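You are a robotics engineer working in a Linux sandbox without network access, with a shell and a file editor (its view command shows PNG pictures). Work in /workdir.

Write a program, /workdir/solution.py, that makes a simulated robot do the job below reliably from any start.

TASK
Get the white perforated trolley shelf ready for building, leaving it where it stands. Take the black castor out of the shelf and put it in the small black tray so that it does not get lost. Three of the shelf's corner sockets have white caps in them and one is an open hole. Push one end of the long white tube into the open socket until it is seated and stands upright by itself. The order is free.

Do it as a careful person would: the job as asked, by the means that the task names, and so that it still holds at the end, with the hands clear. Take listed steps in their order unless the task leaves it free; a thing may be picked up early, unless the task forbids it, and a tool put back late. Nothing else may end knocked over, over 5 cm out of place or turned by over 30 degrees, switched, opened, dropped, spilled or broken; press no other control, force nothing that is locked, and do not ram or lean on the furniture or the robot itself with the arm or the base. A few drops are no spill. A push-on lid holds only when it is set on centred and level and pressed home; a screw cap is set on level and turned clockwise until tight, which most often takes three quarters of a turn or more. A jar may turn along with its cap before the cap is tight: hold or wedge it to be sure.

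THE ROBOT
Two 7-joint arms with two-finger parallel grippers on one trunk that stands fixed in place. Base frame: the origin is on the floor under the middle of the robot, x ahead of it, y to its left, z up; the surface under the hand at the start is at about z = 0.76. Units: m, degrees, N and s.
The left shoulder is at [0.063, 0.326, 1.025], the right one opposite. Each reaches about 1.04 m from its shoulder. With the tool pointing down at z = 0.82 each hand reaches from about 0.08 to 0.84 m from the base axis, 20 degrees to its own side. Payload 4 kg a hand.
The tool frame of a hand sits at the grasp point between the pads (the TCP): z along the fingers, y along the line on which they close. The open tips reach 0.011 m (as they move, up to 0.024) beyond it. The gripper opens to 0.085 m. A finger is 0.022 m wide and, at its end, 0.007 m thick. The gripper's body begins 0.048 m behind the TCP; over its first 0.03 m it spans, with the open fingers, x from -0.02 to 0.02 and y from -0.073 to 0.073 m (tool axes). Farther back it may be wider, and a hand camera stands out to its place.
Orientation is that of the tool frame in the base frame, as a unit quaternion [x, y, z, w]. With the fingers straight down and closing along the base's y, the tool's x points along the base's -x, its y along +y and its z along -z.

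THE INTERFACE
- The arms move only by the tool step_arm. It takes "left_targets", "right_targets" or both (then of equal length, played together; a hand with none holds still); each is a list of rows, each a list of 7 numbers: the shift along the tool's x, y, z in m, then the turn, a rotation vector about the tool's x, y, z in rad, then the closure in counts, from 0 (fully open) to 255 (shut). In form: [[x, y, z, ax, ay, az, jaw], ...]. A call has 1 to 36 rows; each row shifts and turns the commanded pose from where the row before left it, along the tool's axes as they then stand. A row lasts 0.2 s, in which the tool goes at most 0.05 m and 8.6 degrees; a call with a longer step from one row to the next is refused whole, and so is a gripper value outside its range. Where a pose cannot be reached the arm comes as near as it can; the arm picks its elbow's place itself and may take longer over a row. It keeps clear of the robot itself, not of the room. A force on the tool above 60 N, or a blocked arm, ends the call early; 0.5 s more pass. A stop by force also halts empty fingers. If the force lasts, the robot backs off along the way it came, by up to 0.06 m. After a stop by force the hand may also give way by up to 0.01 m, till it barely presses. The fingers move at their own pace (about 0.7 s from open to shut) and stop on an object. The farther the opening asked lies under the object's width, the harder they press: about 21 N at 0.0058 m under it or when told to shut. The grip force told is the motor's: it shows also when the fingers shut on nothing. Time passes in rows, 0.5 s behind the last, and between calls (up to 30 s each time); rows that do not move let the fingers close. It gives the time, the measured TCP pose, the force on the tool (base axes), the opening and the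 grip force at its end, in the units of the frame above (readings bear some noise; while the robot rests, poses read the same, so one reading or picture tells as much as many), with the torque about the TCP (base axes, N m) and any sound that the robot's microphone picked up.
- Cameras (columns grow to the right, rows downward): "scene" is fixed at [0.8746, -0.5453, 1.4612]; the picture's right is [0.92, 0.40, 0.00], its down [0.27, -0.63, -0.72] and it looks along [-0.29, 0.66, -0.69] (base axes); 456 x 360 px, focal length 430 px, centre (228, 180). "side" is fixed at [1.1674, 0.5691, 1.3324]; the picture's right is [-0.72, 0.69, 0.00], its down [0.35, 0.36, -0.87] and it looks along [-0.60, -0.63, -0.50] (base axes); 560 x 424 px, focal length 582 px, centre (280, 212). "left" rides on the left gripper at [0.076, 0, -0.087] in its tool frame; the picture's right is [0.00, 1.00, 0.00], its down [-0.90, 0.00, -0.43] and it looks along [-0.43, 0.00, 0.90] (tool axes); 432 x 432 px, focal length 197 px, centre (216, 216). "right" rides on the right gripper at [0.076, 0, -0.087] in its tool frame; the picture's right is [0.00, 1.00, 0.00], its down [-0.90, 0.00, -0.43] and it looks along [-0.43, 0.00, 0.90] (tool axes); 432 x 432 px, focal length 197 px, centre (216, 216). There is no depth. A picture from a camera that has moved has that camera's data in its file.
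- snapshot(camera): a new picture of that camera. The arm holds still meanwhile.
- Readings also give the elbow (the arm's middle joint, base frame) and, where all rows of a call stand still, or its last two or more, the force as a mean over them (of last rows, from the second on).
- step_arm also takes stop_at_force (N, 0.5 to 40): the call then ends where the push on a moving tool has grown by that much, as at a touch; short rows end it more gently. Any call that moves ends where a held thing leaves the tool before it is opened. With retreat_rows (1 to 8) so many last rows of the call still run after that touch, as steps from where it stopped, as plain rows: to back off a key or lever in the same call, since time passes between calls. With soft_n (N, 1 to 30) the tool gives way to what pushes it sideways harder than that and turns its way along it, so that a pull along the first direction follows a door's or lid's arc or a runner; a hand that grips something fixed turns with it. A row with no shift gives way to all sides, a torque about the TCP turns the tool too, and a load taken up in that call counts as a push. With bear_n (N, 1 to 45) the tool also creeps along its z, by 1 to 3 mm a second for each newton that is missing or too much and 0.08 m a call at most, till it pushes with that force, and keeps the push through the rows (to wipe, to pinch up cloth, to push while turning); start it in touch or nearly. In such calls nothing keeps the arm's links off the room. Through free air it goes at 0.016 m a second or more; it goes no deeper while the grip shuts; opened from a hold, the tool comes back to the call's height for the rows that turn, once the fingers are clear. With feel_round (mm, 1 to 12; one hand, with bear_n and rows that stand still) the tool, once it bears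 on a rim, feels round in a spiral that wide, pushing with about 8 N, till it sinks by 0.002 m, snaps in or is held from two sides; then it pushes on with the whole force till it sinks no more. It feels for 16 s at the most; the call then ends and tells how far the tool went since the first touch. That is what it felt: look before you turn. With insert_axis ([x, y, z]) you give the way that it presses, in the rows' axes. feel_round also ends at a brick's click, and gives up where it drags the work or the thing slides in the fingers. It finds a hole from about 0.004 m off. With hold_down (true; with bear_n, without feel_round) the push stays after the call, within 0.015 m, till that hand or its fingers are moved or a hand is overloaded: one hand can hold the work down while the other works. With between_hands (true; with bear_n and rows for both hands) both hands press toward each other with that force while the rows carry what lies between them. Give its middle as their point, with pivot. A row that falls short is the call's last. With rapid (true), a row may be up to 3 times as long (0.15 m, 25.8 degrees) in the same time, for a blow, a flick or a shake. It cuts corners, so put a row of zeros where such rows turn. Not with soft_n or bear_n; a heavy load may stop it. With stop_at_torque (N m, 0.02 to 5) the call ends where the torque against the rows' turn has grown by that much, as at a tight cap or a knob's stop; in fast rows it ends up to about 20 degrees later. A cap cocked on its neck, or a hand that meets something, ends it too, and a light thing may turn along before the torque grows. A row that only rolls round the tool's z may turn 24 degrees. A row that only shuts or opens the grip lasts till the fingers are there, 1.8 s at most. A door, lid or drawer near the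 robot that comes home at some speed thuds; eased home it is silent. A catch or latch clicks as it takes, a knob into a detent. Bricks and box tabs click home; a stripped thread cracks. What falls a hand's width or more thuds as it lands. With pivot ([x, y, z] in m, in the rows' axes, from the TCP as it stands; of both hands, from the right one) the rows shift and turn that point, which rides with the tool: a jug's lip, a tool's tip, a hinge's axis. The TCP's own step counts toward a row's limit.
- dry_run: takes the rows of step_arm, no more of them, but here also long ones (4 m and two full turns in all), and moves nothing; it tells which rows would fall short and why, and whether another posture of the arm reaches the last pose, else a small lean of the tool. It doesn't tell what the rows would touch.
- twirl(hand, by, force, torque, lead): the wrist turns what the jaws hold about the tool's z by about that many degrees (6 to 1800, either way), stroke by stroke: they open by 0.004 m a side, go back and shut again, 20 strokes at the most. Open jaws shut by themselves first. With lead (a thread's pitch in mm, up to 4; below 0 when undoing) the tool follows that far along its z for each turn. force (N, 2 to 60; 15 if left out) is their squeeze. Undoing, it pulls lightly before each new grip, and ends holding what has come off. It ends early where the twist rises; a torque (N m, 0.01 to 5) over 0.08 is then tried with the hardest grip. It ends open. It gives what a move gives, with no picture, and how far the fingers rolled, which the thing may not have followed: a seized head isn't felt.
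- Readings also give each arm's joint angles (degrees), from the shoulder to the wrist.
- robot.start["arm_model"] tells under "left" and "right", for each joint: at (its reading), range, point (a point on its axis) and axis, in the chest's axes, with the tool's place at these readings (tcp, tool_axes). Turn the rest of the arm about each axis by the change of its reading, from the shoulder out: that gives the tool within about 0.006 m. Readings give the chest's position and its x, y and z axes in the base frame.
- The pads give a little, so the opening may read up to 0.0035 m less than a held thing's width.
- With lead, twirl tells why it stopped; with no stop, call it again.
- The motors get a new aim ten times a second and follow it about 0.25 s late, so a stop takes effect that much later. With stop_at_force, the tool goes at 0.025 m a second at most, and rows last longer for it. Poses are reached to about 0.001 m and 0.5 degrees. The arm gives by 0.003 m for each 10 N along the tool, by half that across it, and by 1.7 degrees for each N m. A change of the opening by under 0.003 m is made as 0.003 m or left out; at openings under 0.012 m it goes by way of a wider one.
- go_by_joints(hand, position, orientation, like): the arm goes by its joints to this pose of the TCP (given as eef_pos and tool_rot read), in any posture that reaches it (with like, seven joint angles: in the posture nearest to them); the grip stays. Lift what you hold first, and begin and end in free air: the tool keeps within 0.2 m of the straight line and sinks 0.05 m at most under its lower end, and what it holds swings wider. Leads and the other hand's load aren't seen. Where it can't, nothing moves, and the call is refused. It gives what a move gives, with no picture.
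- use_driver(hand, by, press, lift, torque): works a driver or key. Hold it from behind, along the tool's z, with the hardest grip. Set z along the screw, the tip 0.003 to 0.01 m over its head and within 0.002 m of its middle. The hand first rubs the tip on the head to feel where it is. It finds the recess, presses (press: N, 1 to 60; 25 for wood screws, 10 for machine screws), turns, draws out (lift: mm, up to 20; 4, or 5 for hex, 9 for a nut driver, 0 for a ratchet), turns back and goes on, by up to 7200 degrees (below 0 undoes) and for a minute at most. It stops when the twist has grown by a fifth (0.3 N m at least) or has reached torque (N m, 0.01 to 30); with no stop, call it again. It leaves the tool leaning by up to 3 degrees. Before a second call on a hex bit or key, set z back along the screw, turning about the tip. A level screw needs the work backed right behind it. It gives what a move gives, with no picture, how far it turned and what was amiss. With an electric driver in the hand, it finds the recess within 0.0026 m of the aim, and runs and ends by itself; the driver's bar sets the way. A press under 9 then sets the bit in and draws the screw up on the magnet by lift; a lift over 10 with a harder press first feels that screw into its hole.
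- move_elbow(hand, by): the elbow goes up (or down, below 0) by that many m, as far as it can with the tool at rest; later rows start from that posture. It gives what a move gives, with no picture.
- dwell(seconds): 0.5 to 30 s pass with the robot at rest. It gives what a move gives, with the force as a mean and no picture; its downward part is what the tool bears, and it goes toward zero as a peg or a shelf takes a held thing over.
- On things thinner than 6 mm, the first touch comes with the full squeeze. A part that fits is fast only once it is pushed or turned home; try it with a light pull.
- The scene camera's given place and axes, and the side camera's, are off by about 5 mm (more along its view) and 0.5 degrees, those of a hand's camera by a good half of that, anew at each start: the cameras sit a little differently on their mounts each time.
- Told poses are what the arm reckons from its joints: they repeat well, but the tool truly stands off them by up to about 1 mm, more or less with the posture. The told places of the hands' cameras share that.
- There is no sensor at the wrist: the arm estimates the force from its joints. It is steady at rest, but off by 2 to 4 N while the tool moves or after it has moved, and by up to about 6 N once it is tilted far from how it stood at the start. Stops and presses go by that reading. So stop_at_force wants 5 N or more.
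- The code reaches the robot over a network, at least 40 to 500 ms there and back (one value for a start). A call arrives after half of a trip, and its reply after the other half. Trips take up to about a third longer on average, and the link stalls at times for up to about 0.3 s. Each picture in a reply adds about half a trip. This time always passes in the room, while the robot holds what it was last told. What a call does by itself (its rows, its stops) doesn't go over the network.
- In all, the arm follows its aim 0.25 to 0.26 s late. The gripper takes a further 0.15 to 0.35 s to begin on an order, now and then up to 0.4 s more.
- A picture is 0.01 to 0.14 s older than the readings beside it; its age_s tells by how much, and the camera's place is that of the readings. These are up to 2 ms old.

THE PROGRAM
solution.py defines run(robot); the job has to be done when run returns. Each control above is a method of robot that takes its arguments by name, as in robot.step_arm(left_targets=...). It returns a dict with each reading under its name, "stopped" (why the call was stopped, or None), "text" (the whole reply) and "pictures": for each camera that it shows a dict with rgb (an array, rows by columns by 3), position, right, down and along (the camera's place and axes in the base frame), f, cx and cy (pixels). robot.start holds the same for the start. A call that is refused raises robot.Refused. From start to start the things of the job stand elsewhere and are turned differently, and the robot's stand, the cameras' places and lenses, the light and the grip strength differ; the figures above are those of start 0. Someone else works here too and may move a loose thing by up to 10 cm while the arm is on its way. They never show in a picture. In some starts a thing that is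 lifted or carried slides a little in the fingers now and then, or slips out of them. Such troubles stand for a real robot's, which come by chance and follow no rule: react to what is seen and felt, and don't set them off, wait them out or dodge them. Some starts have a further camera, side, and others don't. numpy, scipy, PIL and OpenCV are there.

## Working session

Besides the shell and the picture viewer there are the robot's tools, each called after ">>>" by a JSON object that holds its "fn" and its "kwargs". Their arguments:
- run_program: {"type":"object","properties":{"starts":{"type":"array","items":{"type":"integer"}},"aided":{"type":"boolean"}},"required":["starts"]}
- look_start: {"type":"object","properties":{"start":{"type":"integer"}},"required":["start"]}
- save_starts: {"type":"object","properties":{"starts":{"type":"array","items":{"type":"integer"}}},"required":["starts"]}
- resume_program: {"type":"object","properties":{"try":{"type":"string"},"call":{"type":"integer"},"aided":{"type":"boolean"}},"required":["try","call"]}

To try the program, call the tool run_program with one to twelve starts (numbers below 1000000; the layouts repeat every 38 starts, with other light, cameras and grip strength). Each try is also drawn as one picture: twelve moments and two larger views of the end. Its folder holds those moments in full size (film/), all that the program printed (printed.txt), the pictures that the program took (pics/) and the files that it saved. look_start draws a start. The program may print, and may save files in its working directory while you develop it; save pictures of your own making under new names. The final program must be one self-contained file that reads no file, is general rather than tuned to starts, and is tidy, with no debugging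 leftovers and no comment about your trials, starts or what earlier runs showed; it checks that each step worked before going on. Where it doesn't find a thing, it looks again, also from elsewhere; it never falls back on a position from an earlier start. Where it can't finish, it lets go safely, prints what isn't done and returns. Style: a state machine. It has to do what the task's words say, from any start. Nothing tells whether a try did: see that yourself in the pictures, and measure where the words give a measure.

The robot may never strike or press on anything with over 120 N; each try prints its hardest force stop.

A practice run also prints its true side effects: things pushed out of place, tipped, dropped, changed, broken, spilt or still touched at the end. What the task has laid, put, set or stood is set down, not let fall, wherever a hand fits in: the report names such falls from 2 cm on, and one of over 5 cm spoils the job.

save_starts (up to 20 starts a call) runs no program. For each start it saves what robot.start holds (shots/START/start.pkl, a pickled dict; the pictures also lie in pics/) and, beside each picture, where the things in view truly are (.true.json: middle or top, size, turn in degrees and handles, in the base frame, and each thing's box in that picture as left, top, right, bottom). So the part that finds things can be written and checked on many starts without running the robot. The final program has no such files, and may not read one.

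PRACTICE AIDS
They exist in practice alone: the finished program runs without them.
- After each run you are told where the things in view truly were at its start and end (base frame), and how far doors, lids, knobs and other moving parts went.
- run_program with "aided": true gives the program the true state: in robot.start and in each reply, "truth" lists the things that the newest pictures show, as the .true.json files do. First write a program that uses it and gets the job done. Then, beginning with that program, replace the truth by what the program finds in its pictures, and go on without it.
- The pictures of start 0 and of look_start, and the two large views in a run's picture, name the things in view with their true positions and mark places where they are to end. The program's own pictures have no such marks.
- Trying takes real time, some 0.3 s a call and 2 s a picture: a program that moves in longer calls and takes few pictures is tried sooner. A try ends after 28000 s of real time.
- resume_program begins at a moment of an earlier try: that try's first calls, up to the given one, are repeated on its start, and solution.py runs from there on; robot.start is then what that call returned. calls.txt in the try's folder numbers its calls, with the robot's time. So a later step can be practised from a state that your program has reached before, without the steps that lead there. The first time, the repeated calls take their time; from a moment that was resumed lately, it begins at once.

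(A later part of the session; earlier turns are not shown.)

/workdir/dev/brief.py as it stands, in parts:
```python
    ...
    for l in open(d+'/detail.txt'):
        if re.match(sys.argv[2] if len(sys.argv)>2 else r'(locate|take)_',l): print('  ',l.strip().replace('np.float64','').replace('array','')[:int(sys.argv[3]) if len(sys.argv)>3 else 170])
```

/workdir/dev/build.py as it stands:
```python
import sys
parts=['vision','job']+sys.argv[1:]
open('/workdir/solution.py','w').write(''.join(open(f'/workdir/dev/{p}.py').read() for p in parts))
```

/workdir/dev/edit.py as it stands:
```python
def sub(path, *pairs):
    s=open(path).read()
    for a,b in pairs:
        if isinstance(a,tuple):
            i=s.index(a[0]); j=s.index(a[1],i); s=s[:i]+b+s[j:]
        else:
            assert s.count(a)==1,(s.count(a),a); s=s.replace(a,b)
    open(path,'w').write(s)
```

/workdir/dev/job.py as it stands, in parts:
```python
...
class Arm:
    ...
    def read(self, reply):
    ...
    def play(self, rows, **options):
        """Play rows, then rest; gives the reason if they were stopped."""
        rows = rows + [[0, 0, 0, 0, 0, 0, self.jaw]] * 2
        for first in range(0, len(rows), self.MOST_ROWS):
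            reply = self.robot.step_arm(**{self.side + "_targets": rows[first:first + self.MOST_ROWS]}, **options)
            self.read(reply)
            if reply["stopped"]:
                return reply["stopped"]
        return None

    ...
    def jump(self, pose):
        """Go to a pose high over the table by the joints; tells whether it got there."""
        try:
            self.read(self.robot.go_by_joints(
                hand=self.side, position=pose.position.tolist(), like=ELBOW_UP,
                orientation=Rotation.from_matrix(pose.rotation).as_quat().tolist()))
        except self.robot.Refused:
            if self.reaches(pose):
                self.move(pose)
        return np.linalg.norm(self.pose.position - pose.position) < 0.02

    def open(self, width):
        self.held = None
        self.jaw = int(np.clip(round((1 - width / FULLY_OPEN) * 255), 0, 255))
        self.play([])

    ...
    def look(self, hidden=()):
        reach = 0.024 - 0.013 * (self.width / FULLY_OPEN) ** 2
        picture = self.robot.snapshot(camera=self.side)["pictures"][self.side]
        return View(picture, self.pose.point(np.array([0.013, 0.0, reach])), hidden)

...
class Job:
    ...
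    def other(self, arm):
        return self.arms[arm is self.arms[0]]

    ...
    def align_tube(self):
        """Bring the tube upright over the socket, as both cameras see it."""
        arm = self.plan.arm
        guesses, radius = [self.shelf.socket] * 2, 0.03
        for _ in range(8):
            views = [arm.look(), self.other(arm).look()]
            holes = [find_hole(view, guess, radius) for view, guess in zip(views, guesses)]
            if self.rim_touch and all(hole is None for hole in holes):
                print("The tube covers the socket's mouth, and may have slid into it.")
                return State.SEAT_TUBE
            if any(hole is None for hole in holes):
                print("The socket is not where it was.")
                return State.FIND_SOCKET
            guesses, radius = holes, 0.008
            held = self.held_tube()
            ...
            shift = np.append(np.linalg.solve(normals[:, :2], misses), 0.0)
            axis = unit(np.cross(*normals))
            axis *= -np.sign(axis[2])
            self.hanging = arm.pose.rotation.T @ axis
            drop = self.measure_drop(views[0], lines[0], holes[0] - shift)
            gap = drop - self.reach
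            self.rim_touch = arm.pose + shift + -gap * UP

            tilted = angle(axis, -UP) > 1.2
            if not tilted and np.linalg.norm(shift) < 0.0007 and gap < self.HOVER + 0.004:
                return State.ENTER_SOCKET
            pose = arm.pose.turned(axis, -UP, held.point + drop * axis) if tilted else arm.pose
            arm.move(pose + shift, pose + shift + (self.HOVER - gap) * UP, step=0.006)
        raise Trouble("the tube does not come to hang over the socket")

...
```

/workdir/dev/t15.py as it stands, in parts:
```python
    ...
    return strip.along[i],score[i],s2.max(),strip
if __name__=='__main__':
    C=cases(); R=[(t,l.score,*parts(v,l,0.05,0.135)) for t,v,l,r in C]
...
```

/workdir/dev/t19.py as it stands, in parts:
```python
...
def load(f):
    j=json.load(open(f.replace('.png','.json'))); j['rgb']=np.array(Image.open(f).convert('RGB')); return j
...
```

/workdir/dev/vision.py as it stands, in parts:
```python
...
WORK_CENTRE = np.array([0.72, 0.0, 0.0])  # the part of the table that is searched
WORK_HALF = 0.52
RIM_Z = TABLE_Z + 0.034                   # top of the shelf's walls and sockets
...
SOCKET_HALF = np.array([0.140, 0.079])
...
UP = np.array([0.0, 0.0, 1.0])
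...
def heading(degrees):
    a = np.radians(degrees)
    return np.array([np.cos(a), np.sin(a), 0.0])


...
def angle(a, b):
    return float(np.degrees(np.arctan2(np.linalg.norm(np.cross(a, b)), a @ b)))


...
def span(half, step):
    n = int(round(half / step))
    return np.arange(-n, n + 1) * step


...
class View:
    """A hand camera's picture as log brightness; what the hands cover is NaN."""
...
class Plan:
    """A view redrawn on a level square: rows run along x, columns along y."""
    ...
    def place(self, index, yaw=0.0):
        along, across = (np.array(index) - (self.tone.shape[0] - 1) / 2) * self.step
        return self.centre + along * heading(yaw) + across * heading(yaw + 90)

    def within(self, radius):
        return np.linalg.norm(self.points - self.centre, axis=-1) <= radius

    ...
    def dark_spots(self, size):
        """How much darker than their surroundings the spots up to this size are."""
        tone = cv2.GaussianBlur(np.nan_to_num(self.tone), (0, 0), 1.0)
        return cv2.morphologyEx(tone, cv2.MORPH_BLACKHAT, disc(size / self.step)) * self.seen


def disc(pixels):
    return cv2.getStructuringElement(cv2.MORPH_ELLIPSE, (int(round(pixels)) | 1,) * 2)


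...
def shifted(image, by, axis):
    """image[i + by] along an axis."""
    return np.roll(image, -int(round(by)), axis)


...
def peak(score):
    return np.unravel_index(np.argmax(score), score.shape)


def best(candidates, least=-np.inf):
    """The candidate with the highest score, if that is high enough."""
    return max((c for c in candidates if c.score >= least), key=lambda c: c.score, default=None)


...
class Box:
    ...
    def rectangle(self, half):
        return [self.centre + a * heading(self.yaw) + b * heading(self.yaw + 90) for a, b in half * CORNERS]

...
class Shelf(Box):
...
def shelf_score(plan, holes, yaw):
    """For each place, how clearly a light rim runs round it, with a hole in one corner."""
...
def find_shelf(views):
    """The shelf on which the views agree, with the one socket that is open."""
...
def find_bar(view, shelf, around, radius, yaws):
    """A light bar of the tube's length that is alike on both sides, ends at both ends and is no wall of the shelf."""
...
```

View /workdir/runs/025_start1733/film.png

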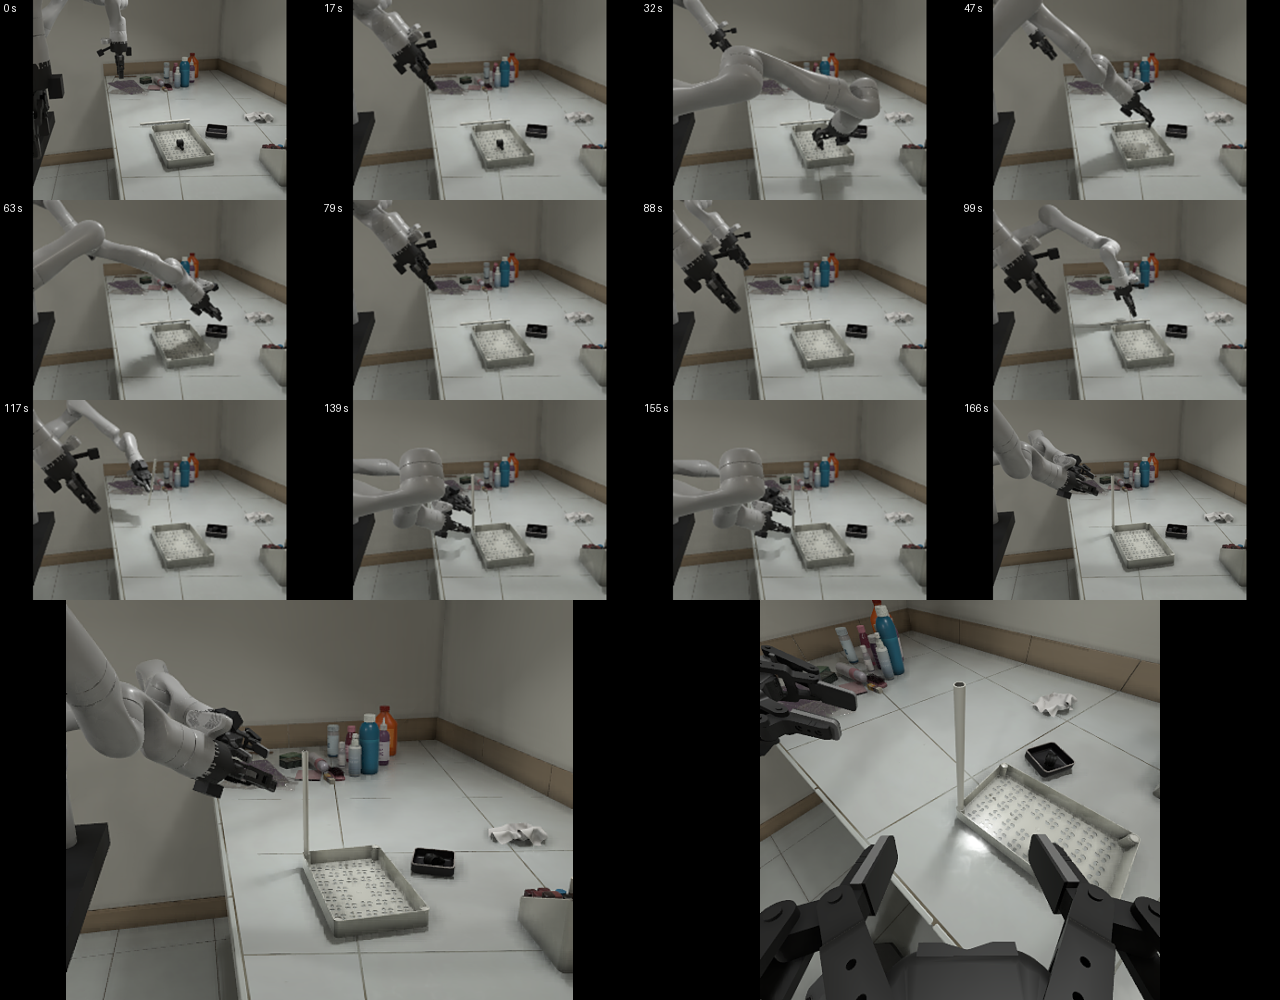

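View /workdir/runs/025_start1551/film.png

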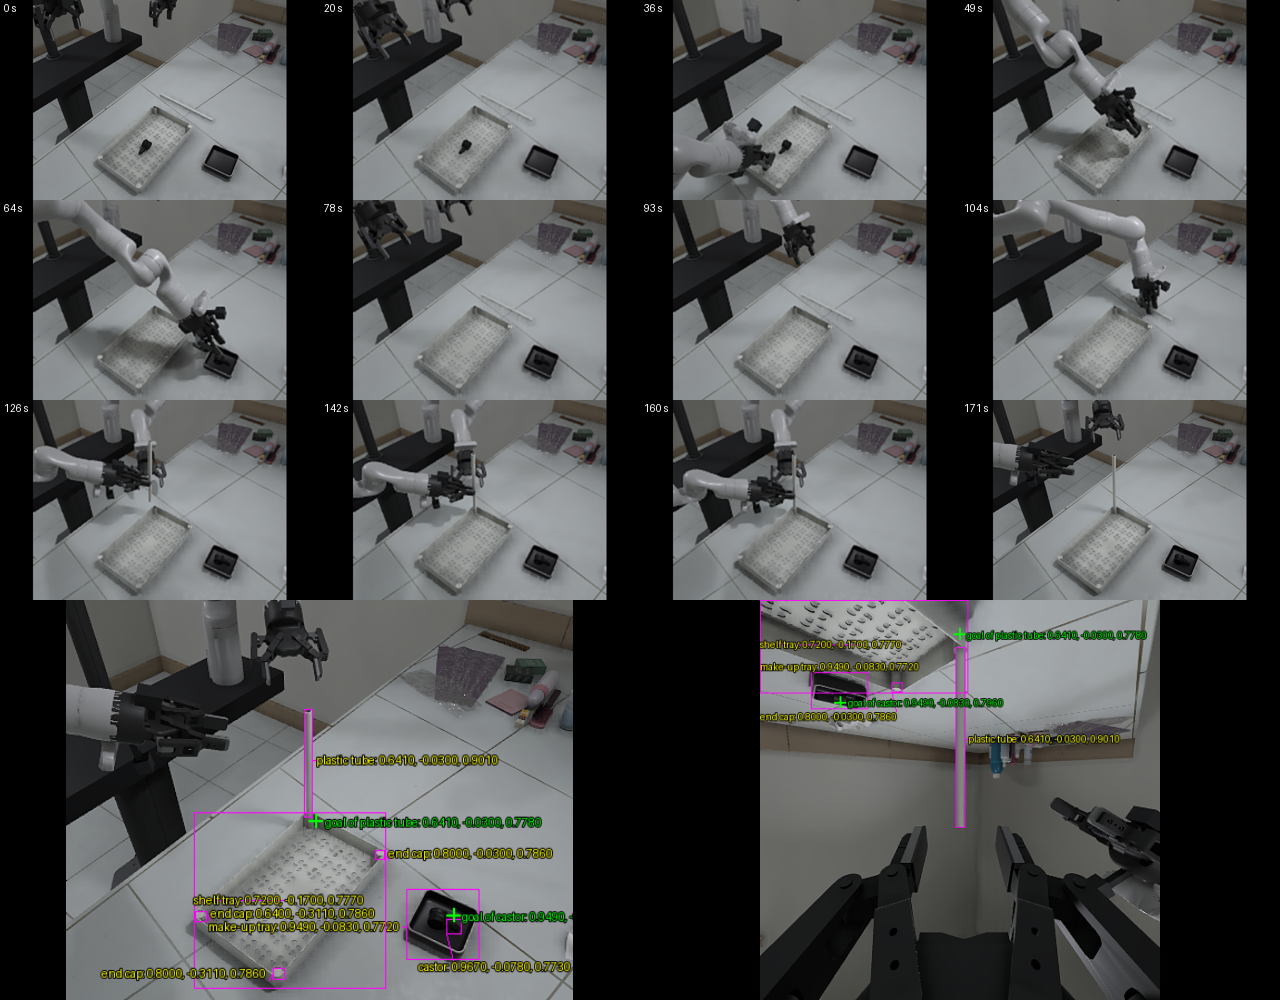

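```bash
cd /workdir; python dev/t18.py 'runs/025_*' | cut -c1-190; for d in runs/025_*; do echo $d looks $(grep -c "find_hole" $d/detail.txt) $(grep "^take_castor" $d/detail.txt | sed "s/Hold(turn=/ /" | cut -c20-75); done
```

```text
025_start1551 row 70/74 camz 0.087 dist 0.145 f197 tilt 5.5 off 2.8 holder off 7.1
025_start1594 row 62/58 camz 0.088 dist 0.139 f197 tilt 5.7 off 3.4 holder off 7.3
025_start1620 row 55/52 camz 0.093 dist 0.140 f197 tilt 5.7 off 3.0 holder off 10.1
025_start1640 row 67/69 camz 0.087 dist 0.142 f197 tilt 5.4 off 4.9 holder off 6.3
025_start1677 row 71/73 camz 0.086 dist 0.147 f197 tilt 6.0 off 6.0 holder off 10.0
025_start1733 row 69/67 camz 0.086 dist 0.143 f197 tilt 5.5 off 2.0 holder off 2.2
025_start1767 row 61/51 camz 0.092 dist 0.145 f197 tilt 5.7 off 4.3 holder off 12.8
025_start1814 row 59/62 camz 0.094 dist 0.144 f197 tilt 5.4 off 3.5 holder off 5.7
025_start1853 row 66/65 camz 0.086 dist 0.141 f197 tilt 5.6 off 5.5 holder off 1.0
025_start1879 row 70/69 camz 0.086 dist 0.143 f197 tilt 5.4 off 1.8 holder off 0.9
025_start200023 row 51/32 camz 0.097 dist 0.140 f197 tilt 5.2 off 6.0 holder off 18.8 | row 94/77 camz 0.064 dist 0.129 f197 tilt 5.2 off 6.0 holder off 20.5
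025_start2037 row 59/65 camz 0.089 dist 0.138 f197 tilt 5.5 off 9.5 holder off 4.6
runs/025_start1551 looks 12 {'arm': 'right', 'pitch': 45, 'hold': 180, opening=0.04
runs/025_start1594 looks 6 {'arm': 'left', 'pitch': 45, 'hold': 0, opening=0.044,
runs/025_start1620 looks 4 {'arm': 'right', 'pitch': 45, 'hold': 180, opening=0.04
runs/025_start1640 looks 12 {'arm': 'right', 'pitch': 45, 'hold': 180, opening=0.04
runs/025_start1677 looks 8 {'arm': 'right', 'pitch': 45, 'hold': 180, opening=0.04
runs/025_start1733 looks 4 {'arm': 'right', 'pitch': 45, 'hold': 180, opening=0.04
runs/025_start1767 looks 4 {'arm': 'left', 'pitch': 45, 'hold': 0, opening=0.044,
runs/025_start1814 looks 8 {'arm': 'right', 'pitch': 55, 'hold': 180, opening=0.04
runs/025_start1853 looks 4 {'arm': 'right', 'pitch': 55, 'hold': 180, opening=0.04
runs/025_start1879 looks 6 {'arm': 'right', 'pitch': 55, 'hold': 180, opening=0.04
runs/025_start200023 looks 8 {'arm': 'right', 'pitch': 55, 'hold': 180, opening=0.04
runs/025_start2037 looks 4 {'arm': 'right', 'pitch': 45, 'hold': 180, opening=0.04
```

```bash
cd /workdir; for s in 1551 1640; do echo == $s; awk '/^align_tube/,/^enter_socket/' runs/025_start$s/detail.txt | sed 's/array//g; s/np.float64//g' | cut -c1-150; done; for d in runs/02[25]_*; do echo -n "$(( $(grep -c "find_hole" $d/detail.txt) / 2 )) "; done; echo; for d in runs/023_*; do echo -n "$(python dev/t18.py $d >/dev/null; grep -c snapshot $d/calls.txt) "; done
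```

```text
== 1551
align_tube t=126.3 
     find_hole [ 0.6432 -0.0255  0.794 ]
     find_hole [ 0.641  -0.0295  0.794 ]
     trace_tube Line(point=([ 0.6282, -0.0407,  0.9187]), axis=([-0.0153,  0.0109, -0.9998]), score=0.8030095100402832)
     trace_tube Line(point=([ 0.6302, -0.0392,  0.9187]), axis=([-0.0158, -0.0087, -0.9998]), score=0.6790907382965088)
     find_tube_end 0.08767183486567605
       r [ 0.6255 -0.0453  0.9086] F[-2.8  1.5  2.7] w0.0121 g32.7  
     find_hole [ 0.6435 -0.0252  0.794 ]
     find_hole [ 0.6412 -0.0295  0.794 ]
     trace_tube Line(point=([ 0.6386, -0.0302,  0.9038]), axis=([ 0.0022, -0.0035, -1.    ]), score=0.8728460073471069)
     trace_tube Line(point=([ 0.6418, -0.0278,  0.9037]), axis=([-0.0415, -0.0373, -0.9984]), score=0.5609716773033142)
     find_tube_end 0.0885001997933251
       r [ 0.6242 -0.0463  0.9079] F[-2.5  1.7  3.3] w0.0121 g33.1  
     find_hole [ 0.644 -0.025  0.794]
     find_hole [ 0.641  -0.0295  0.794 ]
     trace_tube Line(point=([ 0.6377, -0.0312,  0.9041]), axis=([ 0.0045, -0.0105, -0.9999]), score=0.8702662587165833)
     trace_tube Line(point=([ 0.6389, -0.0304,  0.904 ]), axis=([ 0.0458,  0.0402, -0.9981]), score=0.6531073451042175)
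     find_tube_end 0.08764399343710368
       r [ 0.6262 -0.0461  0.9118] F[-2.6  1.   1.8] w0.0121 g32.6  
     find_hole [ 0.6432 -0.0255  0.794 ]
     find_hole [ 0.6412 -0.0295  0.794 ]
     trace_tube Line(point=([ 0.639 , -0.0307,  0.9069]), axis=([ 0.0028,  0.0033, -1.    ]), score=0.8607534766197205)
     trace_tube Line(point=([ 0.6415, -0.0295,  0.9069]), axis=([-0.0068, -0.0071, -1.    ]), score=0.6242942810058594)
     find_tube_end 0.08937453571221878
       r [ 0.6266 -0.0442  0.9102] F[-3.   0.9  2.8] w0.0121 g33.2  
     find_hole [ 0.6432 -0.0257  0.794 ]
     find_hole [ 0.6412 -0.0295  0.794 ]
     trace_tube Line(point=([ 0.6396, -0.029 ,  0.9053]), axis=([-0.0068, -0.0072, -1.    ]), score=0.8634592890739441)
     trace_tube Line(point=([ 0.642 , -0.0276,  0.9052]), axis=([-0.0178, -0.0189, -0.9997]), score=0.6352327466011047)
     find_tube_end 0.0892009571535848
       r [ 0.6255 -0.0462  0.9096] F[-3.   1.3  2.4] w0.0121 g32.9  
     find_hole [ 0.6432 -0.0255  0.794 ]
     find_hole [ 0.6412 -0.0295  0.794 ]
     trace_tube Line(point=([ 0.6386, -0.0309,  0.9053]), axis=([-0.0016,  0.0054, -1.    ]), score=0.8617869019508362)
     trace_tube Line(point=([ 0.6403, -0.0301,  0.9053]), axis=([ 0.0046,  0.0121, -0.9999]), score=0.6189960241317749)
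     find_tube_end 0.08813747039556473
enter_socket t=135.9 
== 1640
align_tube t=132.7 
     find_hole [0.6385 0.0683 0.794 ]
     find_hole [0.6385 0.0705 0.794 ]
     trace_tube Line(point=([0.6298, 0.0826, 0.918 ]), axis=([-0.0017, -0.0029, -1.    ]), score=0.6686239838600159)
     trace_tube Line(point=([0.6312, 0.0853, 0.918 ]), axis=([ 0.0011,  0.0073, -1.    ]), score=0.9492733478546143)
     find_tube_end 0.08474534871051052
       l [0.6266 0.0839 0.9026] F[-1.3 -1.2  0.6] w0.012 g38.8  
     find_hole [0.6385 0.0683 0.794 ]
     find_hole [0.6385 0.0705 0.794 ]
     trace_tube Line(point=([0.6393, 0.0683, 0.8974]), axis=([-0.0046, -0.0007, -1.    ]), score=0.6852786540985107)
     trace_tube Line(point=([0.6402, 0.0709, 0.8974]), axis=([-0.0009, -0.0041, -1.    ]), score=0.9303450584411621)
     find_tube_end 0.08464732165138708
       l [0.6254 0.0852 0.9037] F[-3.3 -1.6  0.8] w0.012 g39.2  
     find_hole [0.6383 0.068  0.794 ]
     find_hole [0.6385 0.0705 0.794 ]
     trace_tube Line(point=([0.6376, 0.0691, 0.8985]), axis=([ 0.0061,  0.0035, -1.    ]), score=0.6700562238693237)
     trace_tube Line(point=([0.6393, 0.072 , 0.8985]), axis=([-0.0008, -0.0038, -1.    ]), score=0.9304664134979248)
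     find_tube_end 0.08452454688517716
       l [0.625  0.0847 0.9027] F[-2.2 -1.7  1.3] w0.012 g39.2  
     find_hole [0.6378 0.0675 0.794 ]
     find_hole [0.6385 0.0705 0.794 ]
     trace_tube Line(point=([0.6373, 0.0687, 0.8975]), axis=([ 0.0024,  0.0001, -1.    ]), score=0.6740820407867432)
     trace_tube Line(point=([0.6387, 0.0717, 0.8975]), axis=([ 0.006 ,  0.0036, -1.    ]), score=0.9342318773269653)
     find_tube_end 0.08441260779827578
       l [0.6245 0.0831 0.9028] F[-2.3 -0.4 -0.6] w0.012 g38.7  
     find_hole [0.6383 0.068  0.794 ]
     find_hole [0.6385 0.0705 0.794 ]
     trace_tube Line(point=([0.637 , 0.0674, 0.8976]), axis=([ 0.002 , -0.0016, -1.    ]), score=0.6906048059463501)
     trace_tube Line(point=([0.6382, 0.07  , 0.8976]), axis=([ 0.002 , -0.0016, -1.    ]), score=0.9409856200218201)
     find_tube_end 0.08526550238249606
       l [0.6251 0.0846 0.9041] F[-2.4 -1.6 -1.1] w0.012 g38.9  
     find_hole [0.6385 0.0683 0.794 ]
     find_hole [0.6383 0.0708 0.794 ]
     trace_tube Line(point=([0.6375, 0.0687, 0.8989]), axis=([ 0.0026, -0.0001, -1.    ]), score=0.6726663708686829)
     trace_tube Line(point=([0.6388, 0.0716, 0.8989]), axis=([ 0.0008,  0.0016, -1.    ]), score=0.9224697947502136)
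     find_tube_end 0.08609443183330802
enter_socket t=145.7 
3 5 2 4 2 6 2 3 4 2 3 4 6 3 2 6 4 2 2 4 2 3 4 2 
17 19 19 24 17 21 17 17 17 19 17 31 
```

```bash
cd /workdir; cat runs/023_start900025/calls.txt | awk '{print $1,$NF}' | tr '\n' ';' | sed 's/step_arm/S/g; s/snapshot/P/g; s/go_by_joints/J/g; s/dry_run/d/g'; echo; grep -l "met the socket" runs/*/printed.txt; python - <<'E'
import glob,json,os,numpy as np
for f in sorted(glob.glob('/workdir/runs/023_start900025/pics/*.json')):
    j=json.load(open(f))
    if isinstance(j,dict) and 'down' in j and j['down'][2]>0.9: print(os.path.basename(f),j['position'],j['along'],j['right'])
E
```

```text
1 J;2 J;3 P;4 P;5 d;6 J;7 S;8 P;9 S;10 S;11 S;12 S;13 S;14 S;15 P;16 S;17 S;18 S;19 P;20 S;21 S;22 S;23 P;24 S;25 S;26 J;27 J;28 P;29 P;30 J;31 J;32 P;33 P;34 J;35 J;36 P;37 P;38 J;39 d;40 S;41 P;42 S;43 P;44 S;45 S;46 S;47 S;48 S;49 S;50 P;51 d;52 S;53 S;54 d;55 S;56 d;57 S;58 P;59 P;60 S;61 P;62 P;63 S;64 P;65 P;66 S;67 P;68 P;69 S;70 P;71 P;72 S;73 P;74 P;75 S;76 P;77 P;78 S;79 S;80 S;81 S;82 S;83 S;84 S;85 S;86 S;87 S;88 S;89 S;90 P;91 P;92 d;93 d;94 S;95 d;96 S;
runs/016_start8/printed.txt
runs/018_start8/printed.txt
runs/018_start9/printed.txt
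076_left.json [0.507, 0.1192, 0.881] [0.64, -0.763, 0.0914] [0.7659, 0.643, 0.0041]
079_left.json [0.5069, 0.116, 0.8624] [0.6397, -0.7631, 0.0917] [0.7661, 0.6427, 0.0043]
082_left.json [0.5071, 0.1168, 0.8652] [0.6397, -0.7632, 0.0914] [0.7661, 0.6427, 0.0042]
086_left.json [0.5082, 0.1163, 0.8623] [0.6399, -0.763, 0.0917] [0.766, 0.6428, 0.0041]
089_left.json [0.5062, 0.1173, 0.8654] [0.6399, -0.763, 0.0915] [0.766, 0.6429, 0.0041]
092_left.json [0.5082, 0.1162, 0.8614] [0.6399, -0.7631, 0.0913] [0.766, 0.6428, 0.0044]
095_left.json [0.5071, 0.1167, 0.8626] [0.64, -0.7629, 0.0918] [0.7659, 0.643, 0.004]
113_left.json [0.4755, 0.1532, 0.8441] [0.6409, -0.7616, 0.0962] [0.765, 0.6439, 0.001]
```

```bash
cd /workdir; ls runs/023_start900025/pics/*.png | xargs -n1 basename | tr '\n' ' '; grep -n "^def find_shelf" -B45 -A32 dev/vision.py; grep -n "^def find_tube(" -A50 dev/vision.py
```

```text
000_left.png 000_right.png 000_scene.png 000_side.png 005_right.png 006_left.png 012_left.png 021_left.png 026_left.png 031_left.png 038_right.png 039_left.png 043_right.png 044_left.png 048_right.png 049_left.png 054_left.png 057_left.png 066_left.png 076_left.png 077_right.png 079_left.png 080_right.png 082_left.png 083_right.png 086_left.png 087_right.png 089_left.png 090_right.png 092_left.png 093_right.png 095_left.png 096_right.png 112_right.png 113_left.png 195-    return max((c for c in candidates if c.score >= least), key=lambda c: c.score, default=None)
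196-
197-
198-# ----------------------------------------------------------------------------
199-# The shelf and its open socket
200-# ----------------------------------------------------------------------------
201-@dataclass
202-class Box:
203-    centre: np.ndarray
204-    yaw: float
205-    score: float = 0.0
206-
207-    def rectangle(self, half):
208-        return [self.centre + a * heading(self.yaw) + b * heading(self.yaw + 90) for a, b in half * CORNERS]
209-
210-    def outside(self, points):
211-        """How far points lie outside the rim, as seen from above; below 0 inside it."""
212-        axes = np.array([heading(self.yaw), heading(self.yaw + 90)])
213-        return (np.abs((points - self.centre) @ axes.T) - self.HALF).max(axis=-1)
214-
215-
216-@dataclass
217-class Shelf(Box):
218-    socket: np.ndarray = None
219-
220-    HALF = SHELF_HALF
221-    TOP = RIM_Z
222-
223-
224-def shelf_score(plan, holes, yaw):
225-    """For each place, how clearly a light rim runs round it, with a hole in one corner."""
226-    long, short = SHELF_HALF / plan.step
227-    image = plan.turned(plan.tone, yaw)
228-    sides = []
229-    for axis, offset, size in ((1, short, (1.8 * long, 1)), (0, long, (1, 1.8 * short))):
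230-        streaks = smooth_along(image, 15, 1 - axis)
231-        line = 2 * streaks - shifted(streaks, 2, axis) - shifted(streaks, -2, axis)
232-        line = ndimage.maximum_filter1d(box_mean(np.tanh(line / 0.2), *size), 3, axis)
233-        sides += [shifted(line, offset, axis), shifted(line, -offset, axis)]
234-    holes = np.nan_to_num(plan.turned(holes, yaw))
235-    hole = np.maximum.reduce([shifted(shifted(holes, a, 0), b, 1) for a, b in SOCKET_HALF * CORNERS / plan.step])
236-    score = (sum(sides) / 4 + np.minimum.reduce(sides)) / 2 + 0.3 * hole
237-    return cv2.blur(cv2.dilate(score, disc(5)), (3, 3))
238-
239-
240:def find_shelf(views):
241-    """The shelf on which the views agree, with the one socket that is open."""
242-    plans = [Plan(view, WORK_CENTRE, RIM_Z, WORK_HALF, 0.002) for view in views]
243-    holes = [cv2.dilate(np.tanh(plan.dark_spots(0.018) / 0.5), disc(5)) for plan in plans]
244-
245-    def fit(yaw):
246-        score = np.mean([shelf_score(plan, spots, yaw) for plan, spots in zip(plans, holes)], axis=0)
247-        index = peak(score)
248-        return Shelf(plans[0].place(index, yaw), yaw, float(score[index]))
249-
250-    rough = best(map(fit, np.arange(0.0, 180.0, 2.0)))
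251-    shelf = best(map(fit, rough.yaw + span(1.5, 0.5)), least=0.7)
252-    if shelf is None:
253-        return None
254-
255-    def darkness(corner):
256-        patches = [Plan(view, corner, RIM_Z, 0.03, 0.002) for view in views]
257-        return max(patch.dark_spots(0.018)[patch.within(0.009)].max() for patch in patches)
258-
259-    corners = shelf.rectangle(SOCKET_HALF)
260-    dark = [darkness(corner) for corner in corners]
261-    shelf.socket = corners[int(np.argmax(dark))]
262-    return shelf if max(dark) > max(0.35, 1.5 * sorted(dark)[-2]) else None
263-
264-
265-def find_hole(view, guess, reach):
266-    """The middle of an open socket's mouth within reach of guess."""
267-    plan = Plan(view, guess, RIM_Z, reach + 0.010, 0.00025)
268-    slopes = np.gradient(cv2.GaussianBlur(plan.tone, (0, 0), 1.5))
269-    directions = [heading(degrees) for degrees in range(0, 360, 10)]
270-    score = np.zeros(plan.tone.shape)
271-    for outward in directions:
272-        rise = np.nan_to_num(np.tanh((slopes[0] * outward[0] + slopes[1] * outward[1]) / 0.05))
423:def find_tube(views, shelf):
424-    """A lying tube, by its middle, anywhere on the table."""
425-    return best((find_bar(view, shelf, WORK_CENTRE, WORK_HALF, 90 + span(90, 1.5)) for view in views), least=0.6)
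426-
427-
428-def locate_tube(views, shelf, expected):
429-    """The tube in space, from a view on either side of where it is expected."""
430-    bars = [find_bar(view, shelf, expected.point, 0.06, azimuth(expected.axis) + span(15, 1.5)) for view in views]
431-    if min(bar.score for bar in bars) < 0.3 or max(bar.score for bar in bars) < 0.45:
432-        return None
433-    normals = [sight_normal(view, trace_tube(view, bar, (-0.1, 0.1), (0.004, 0.004)))
434-               for view, bar in zip(views, bars)]
435-    axis = unit(np.cross(*normals))
436-    axis *= np.sign(axis @ expected.axis)
437-    offsets = [normal @ view.origin for normal, view in zip(normals, views)]
438-    middle = expected.point
439-    for _ in range(2):
440-        level = np.mean([view.slide_to(bar.point, middle[2]) for view, bar in zip(views, bars)], axis=0)
441-        middle = np.linalg.solve([*normals, axis], [*offsets, axis @ level])
442-    tube = Line(middle, axis)
443-    ends = [find_tube_end(view, tube, TUBE_LENGTH / 2 - 0.035, TUBE_LENGTH / 2 + 0.025) for view in views]
444-    if None not in ends and np.ptp(ends) < 0.008:
445-        tube.point = tube.at(np.mean(ends) - TUBE_LENGTH / 2)
446-    return settled(tube)
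447-
448-
449-def settled(tube):
450-    """A tube whose height is known roughly, with its lower end put on the table or on the shelf's rim."""
451-    low, high = sorted(tube.at(end * TUBE_LENGTH / 2)[2] - TUBE_RADIUS for end in (-1, 1))
452-    if low < TABLE_Z - 0.03 or high > TABLE_Z + 0.12:
453-        return None
454-    support = TABLE_Z if low < TABLE_Z + 0.015 else RIM_Z
455-    if high - low < 0.02:
456-        return Line(at_height(tube.point, support + TUBE_RADIUS), heading(azimuth(tube.axis)))
457-    return Line(tube.point + (support - low) * UP, tube.axis)
458-
459-
460-def find_bar(view, shelf, around, radius, yaws):
461-    """A light bar of the tube's length that is alike on both sides, ends at both ends and is no wall of the shelf."""
462-    plan = Plan(view, around, TABLE_Z + TUBE_RADIUS, min(radius + 0.22, WORK_HALF), 0.002)
463-    length = TUBE_LENGTH / plan.step
464-    walls = np.any([np.abs(shelf.outside(view.slide_to(plan.points, z))) < 0.007
465-                    for z in np.linspace(TABLE_Z, RIM_Z, 3)], axis=0).astype(np.float32)
466-    within = plan.within(radius)
467-
468-    def fit(yaw):
469-        image = smooth_along(plan.turned(plan.tone, yaw), 7, 0)
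470-        middle = smooth_along(image, 3, 1)
471-        left, right = (np.minimum(shifted(image, 3 * s, 1), shifted(image, 4 * s, 1)) for s in (-1, 1))
472-        bar = np.clip(np.tanh((middle - np.maximum(left, right)) / 0.08), -0.2, 1.0)
473-        beyond = box_mean(ndimage.maximum_filter1d(np.nan_to_num(np.maximum(bar, 0), nan=0.4), 3, 1), 41, 1)
```

```bash
cd /workdir; cat > dev/t20.py <<'E'
import sys, glob, json, os, time, numpy as np, cv2
sys.path.insert(0,'dev')
from vision import *
from PIL import Image
np.set_printoptions(precision=4, suppress=True, linewidth=160)
def load(f):
    j=json.load(open(f.replace('.png','.json'))); j['rgb']=np.array(Image.open(f).convert('RGB')); return j
def mk(j):
    o=np.array(j['position']); tip=o+np.array(j['along'])*0.115+np.array(j['down'])*0.0145
    return View(j,tip)
d='runs/023_start900025/pics/'
P=[('005_right','006_left'),('038_right','039_left'),('043_right','044_left'),('048_right','049_left')]
for p in P:
    vs=[mk(load(d+n+'.png')) for n in p]
    s=find_shelf(vs); print(p,s)
    if s: sh=s
    print([find_bar(v, sh, WORK_CENTRE, WORK_HALF, 90 + span(90, 1.5)) for v in vs])
ims=[Image.open(d+n+'.png').convert('RGB') for p in P[1:] for n in p]
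W=Image.new('RGB',(1296,864))
for i,im in enumerate(ims): W.paste(im,((i//2)*432,(i%2)*432))
W.save('/tmp/a.png')
E
python dev/t20.py
```

```text
('005_right', '006_left') Shelf(centre=array([ 0.668, -0.12 ,  0.794]), yaw=np.float64(90.0), score=0.9667174816131592, socket=array([0.589, 0.02 , 0.794]))
[Line(point=array([0.6731, 0.1264, 0.766 ]), axis=array([ 1.    , -0.0087,  0.    ]), score=0.9071348309516907), Line(point=array([0.675 , 0.1164, 0.766 ]), axis=array([-1.    ,  0.0087,  0.    ]), score=0.573567271232605)]
('038_right', '039_left') None
[Line(point=array([0.6722, 0.1269, 0.766 ]), axis=array([-0.9998,  0.0175,  0.    ]), score=0.9097839593887329), Line(point=array([0.675 , 0.1164, 0.766 ]), axis=array([-1.    ,  0.0087,  0.    ]), score=0.5767589211463928)]
('043_right', '044_left') None
[Line(point=array([0.6822, 0.1267, 0.766 ]), axis=array([ 0.9998, -0.0175,  0.    ]), score=0.6585453748703003), Line(point=array([0.678 , 0.1148, 0.766 ]), axis=array([ 0.9998, -0.0175,  0.    ]), score=0.49320608377456665)]
('048_right', '049_left') Shelf(centre=array([ 0.668, -0.118,  0.794]), yaw=np.float64(90.0), score=0.7901183366775513, socket=array([0.589, 0.022, 0.794]))
[Line(point=array([ 0.9015, -0.0018,  0.766 ]), axis=array([-0.8434,  0.5373,  0.    ]), score=0.3009675443172455), Line(point=array([0.6769, 0.1132, 0.766 ]), axis=array([-0.9997,  0.0262,  0.    ]), score=0.8600519895553589)]
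```

View /tmp/a.png

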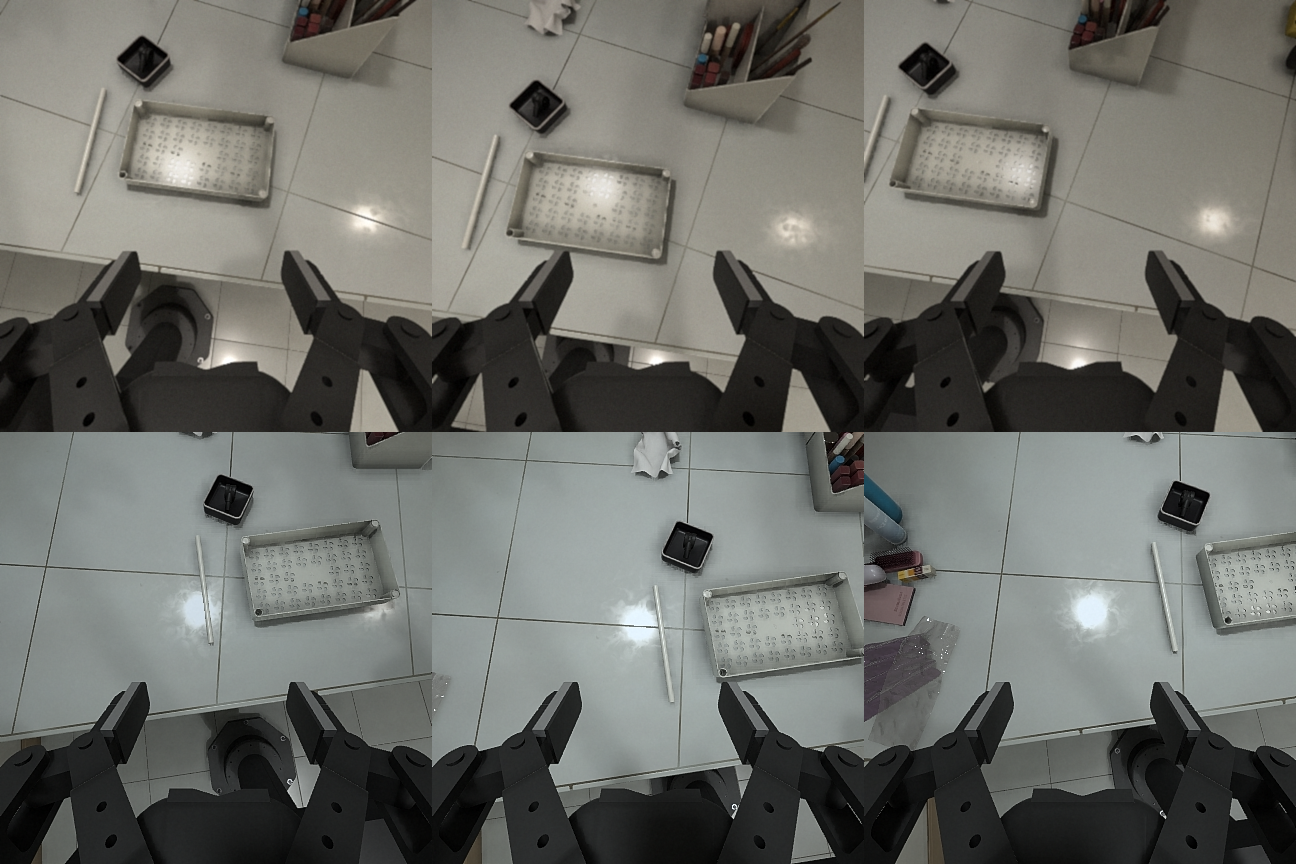

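```bash
cd /workdir; sed -n 119,194p dev/vision.py; nproc; cat > dev/t21.py <<'E'
"""collect survey pairs with fitted shelves"""
import sys, glob, json, os, pickle, numpy as np, cv2
sys.path.insert(0,'dev')
from vision import *
from PIL import Image
from multiprocessing import Pool
cv2.setNumThreads(1)
def load(f):
    j=json.load(open(f.replace('.png','.json'))); j['rgb']=np.array(Image.open(f).convert('RGB')); return j
def mk(j):
    o=np.array(j['position']); tip=o+np.array(j['along'])*0.115+np.array(j['down'])*0.0145
    return View(j,tip)
def fit_shelf(views):
    plans = [Plan(view, WORK_CENTRE, RIM_Z, WORK_HALF, 0.002) for view in views]
    holes = [cv2.dilate(np.tanh(plan.dark_spots(0.018) / 0.5), disc(5)) for plan in plans]
    def fit(yaw):
        score = np.mean([shelf_score(plan, spots, yaw) for plan, spots in zip(plans, holes)], axis=0)
        index = peak(score)
        return Shelf(plans[0].place(index, yaw), yaw, float(score[index]))
    rough = best(map(fit, np.arange(84.0, 97.0, 2.0)))
    return best(map(fit, rough.yaw + span(1.5, 0.5)))
def one(p):
    s=fit_shelf([mk(load(f)) for f in p]); return p,s.centre,s.yaw,s.score
if __name__=='__main__':
    P=[]
    for d in sorted(glob.glob('runs/01[0-2]_*')+glob.glob('runs/02[2-9]_*')):
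        fs=sorted(f for f in glob.glob(d+'/pics/*.png') if 'left' in f or 'right' in f)
        for a,b in zip(fs,fs[1:]):
            if int(os.path.basename(b)[:3])==int(os.path.basename(a)[:3])+1 and all(abs(json.load(open(f.replace('.png','.json')))['position'][2]-1.17)<0.005 for f in (a,b)): P.append((a,b))
    print(len(P))
    with Pool() as pool: R=pool.map(one,P)
    pickle.dump(R,open('/tmp/pairs.pkl','wb'))
E
time python dev/t21.py
```

```text
class Plan:
    """A view redrawn on a level square: rows run along x, columns along y."""

    def __init__(self, view, centre, z, half, step):
        self.view = view
        self.step = step
        self.centre = at_height(centre, z)
        ticks = span(half, step)
        self.points = self.centre + np.stack(np.meshgrid(ticks, ticks, [0.0], indexing="ij"), -1)[:, :, 0]
        self.tone = view.sample(self.points)
        self.seen = np.isfinite(self.tone)

    def turned(self, image, yaw):
        """The image with its rows running along the heading yaw."""
        middle = (image.shape[0] - 1) / 2
        warp = cv2.getRotationMatrix2D((middle, middle), -yaw, 1.0)
        return cv2.warpAffine(image, warp, image.shape, borderValue=np.nan)

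    def place(self, index, yaw=0.0):
        along, across = (np.array(index) - (self.tone.shape[0] - 1) / 2) * self.step
        return self.centre + along * heading(yaw) + across * heading(yaw + 90)

    def within(self, radius):
        return np.linalg.norm(self.points - self.centre, axis=-1) <= radius

    def darkness(self):
        """How much darker than the light table or shelf it is; 0 where it is not seen."""
        light = np.percentile(self.tone[self.seen], 80) if self.seen.any() else 0.0
        return np.nan_to_num(light - self.tone)

    def outline(self, *parts):
        """What convex parts cover in the view, each given by points on it."""
        mask = np.zeros(self.tone.shape, np.uint8)
        for part in parts:
            pixels = (self.view.slide_to(part, self.centre[2]) - self.points[0, 0])[:, 1::-1] / self.step
            cv2.fillConvexPoly(mask, cv2.convexHull(np.round(16 * pixels).astype(np.int32)), 1, shift=4)
        return mask > 0

    def dark_spots(self, size):
        """How much darker than their surroundings the spots up to this size are."""
        tone = cv2.GaussianBlur(np.nan_to_num(self.tone), (0, 0), 1.0)
        return cv2.morphologyEx(tone, cv2.MORPH_BLACKHAT, disc(size / self.step)) * self.seen


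def disc(pixels):
    return cv2.getStructuringElement(cv2.MORPH_ELLIPSE, (int(round(pixels)) | 1,) * 2)


def morphed(mask, operation, pixels):
    return cv2.morphologyEx(mask.astype(np.uint8), operation, disc(pixels)) > 0


def shifted(image, by, axis):
    """image[i + by] along an axis."""
    return np.roll(image, -int(round(by)), axis)


def box_mean(image, rows, columns):
    size = (int(round(columns)) | 1, int(round(rows)) | 1)
    return cv2.blur(np.nan_to_num(image).astype(np.float32), size, borderType=cv2.BORDER_CONSTANT)


def smooth_along(image, pixels, axis):
    """Running mean along one axis; NaN wherever it takes in something unseen."""
    size = (pixels, 1) if axis == 0 else (1, pixels)
    mean = box_mean(image, *size)
    mean[box_mean(~np.isfinite(image), *size) > 1e-3] = np.nan
    return mean


def peak(score):
    return np.unravel_index(np.argmax(score), score.shape)


def best(candidates, least=-np.inf):
    """The candidate with the highest score, if that is high enough."""
2
128
real	0m39.176s
user	1m6.357s
sys	0m9.378s
```

```bash
cd /workdir; cat > dev/t22.py <<'E'
import sys, pickle; sys.path.insert(0,'dev')
from t21 import *
np.set_printoptions(precision=2, suppress=True, linewidth=160)
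R=pickle.load(open('/tmp/pairs.pkl','rb'))
rows={}
tiles=[]
for p,c,yaw,score in R:
    if score<0.7: print('low',p[0],round(score,2)); continue
    views=[mk(load(f)) for f in p]; s=Shelf(c,yaw)
    corners=s.rectangle(SOCKET_HALF)
    true=int(np.argmin([k[0]-k[1] for k in corners]))
    M={}
    for k in corners:
        pa=[Plan(v,k,RIM_Z,0.03,0.002) for v in views]
        ds=[q.dark_spots(0.018) for q in pa]
        for r in (0.009,0.007,0.005):
            v=[d[q.within(r)].max() for d,q in zip(ds,pa)]
            M.setdefault(f'max{r}',[]).append(max(v))
            M.setdefault(f'mean{r}',[]).append(np.mean([x for x,q in zip(v,pa) if q.seen[15,15]] or [0]))
        # ring test: dark middle, lighter all round
        pf=[Plan(v,k,RIM_Z,0.02,0.001) for v in views]
        vals=[]
        for q in pf:
            t=cv2.GaussianBlur(q.tone,(0,0),1.0)
            ring=np.array([shifted(shifted(t,o[0],0),o[1],1) for o in [heading(a)*0.0078/q.step for a in range(0,360,30)]])
            mid=cv2.GaussianBlur(q.tone,(0,0),2.0)
            sc=np.nan_to_num(np.sort(ring,axis=0)[:4].mean(axis=0)-mid,nan=-1)
            vals.append(sc[q.within(0.009)].max())
        M.setdefault('ring',[]).append(max(vals))
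    for n,v in M.items():
        rows.setdefault(n,[]).append((v[true],max(x for i,x in enumerate(v) if i!=true),p[0][5:].replace('/pics','')))
for n,v in rows.items():
    a=np.array([(x[0],x[1]) for x in v]); ratio=a[:,0]/np.maximum(a[:,1],1e-3)
    o=np.argsort(ratio)[:6]
    print(n,'open min',np.sort(a[:,0])[:4],'cap max',np.sort(a[:,1])[-4:],'ratio',ratio[o],'diff',np.sort(a[:,0]-a[:,1])[:4])
    if n=='max0.009': print([v[i][2] for i in o], np.percentile(ratio,[10,50]))
E
python dev/t22.py
```

```text
low runs/023_start900025/pics/043_right.png 0.59
max0.009 open min [0.78 0.8  0.83 0.84] cap max [0.47 0.48 0.53 0.53] ratio [1.5  2.2  2.26 2.29 2.3  2.37] diff [0.27 0.47 0.48 0.48]
['023_start900025/038_right.png', '022_start130/038_right.png', '022_start135/005_right.png', '011_start108/005_right.png', '022_start124/038_right.png', '023_start100006/005_right.png'] [2.46 3.2 ]
mean0.009 open min [0.71 0.74 0.75 0.75] cap max [0.37 0.38 0.41 0.46] ratio [2.17 2.2  2.27 2.35 2.36 2.42] diff [0.41 0.47 0.49 0.49]
max0.007 open min [0.78 0.8  0.83 0.84] cap max [0.45 0.45 0.53 0.53] ratio [1.5  2.36 2.37 2.43 2.47 2.56] diff [0.27 0.48 0.54 0.59]
mean0.007 open min [0.71 0.74 0.75 0.75] cap max [0.3  0.31 0.32 0.33] ratio [2.57 2.79 2.81 2.96 2.98 3.23] diff [0.46 0.56 0.59 0.59]
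max0.005 open min [0.78 0.8  0.83 0.84] cap max [0.33 0.37 0.41 0.5 ] ratio [2.18 2.54 2.98 3.34 3.62 3.66] diff [0.43 0.63 0.68 0.69]
mean0.005 open min [0.71 0.71 0.71 0.74] cap max [0.22 0.22 0.22 0.27] ratio [3.42 3.56 3.82 3.93 4.03 4.4 ] diff [0.53 0.56 0.57 0.62]
ring open min [0.72 0.75 0.77 0.77] cap max [0.18 0.2  0.22 0.22] ratio [3.92 3.97 5.07 5.62 5.66 5.74] diff [0.53 0.66 0.7  0.72]
```

```bash
cd /workdir; python - <<'E'
import sys; sys.path.insert(0,'dev')
from edit import sub
sub('dev/vision.py',("patch.within(0.009)].max() for patch","patch.within(0.005)].max() for patch"))
sub('dev/job.py',
('''        """Bring the tube upright over the socket, as both cameras see it."""
''','''        """Bring the tube upright over the socket, as both cameras see it.

        The arm places itself to about a millimetre, so each round allows a little more slack.
        What is left of the miss is made up on the way down.
        """
'''),
("        for _ in range(8):\n            views = [arm.look(), self.other(arm).look()]","        for slack in np.linspace(1.0, 2.5, 8):\n            views = [arm.look(), self.other(arm).look()]"),
("angle(axis, -UP) > 1.2\n","angle(axis, -UP) > 1.2 * slack\n"),
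("np.linalg.norm(shift) < 0.0007 and","np.linalg.norm(shift) < 0.0007 * slack and"))
E
python dev/build.py; python -c "import ast;ast.parse(open('solution.py').read())"; awk 'length>120' solution.py | wc -l; python dev/t20.py | grep -v "^\[" | cut -c1-150; python -c "print([(s,s%38) for s in [3041,4377,6112,7259,8820,12346,31415,64007,250013,410777,620044,880321]])"
```

```text
0
('005_right', '006_left') Shelf(centre=array([ 0.668, -0.12 ,  0.794]), yaw=np.float64(90.0), score=0.9667174816131592, socket=array([0.589, 0.02 , 0.
('038_right', '039_left') Shelf(centre=array([ 0.67 , -0.12 ,  0.794]), yaw=np.float64(90.0), score=0.9418153762817383, socket=array([0.591, 0.02 , 0.
('043_right', '044_left') None
('048_right', '049_left') Shelf(centre=array([ 0.668, -0.118,  0.794]), yaw=np.float64(90.0), score=0.7901183366775513, socket=array([0.589, 0.022, 0.
[(3041, 1), (4377, 7), (6112, 32), (7259, 1), (8820, 4), (12346, 34), (31415, 27), (64007, 15), (250013, 11), (410777, 35), (620044, 36), (880321, 13)]
```

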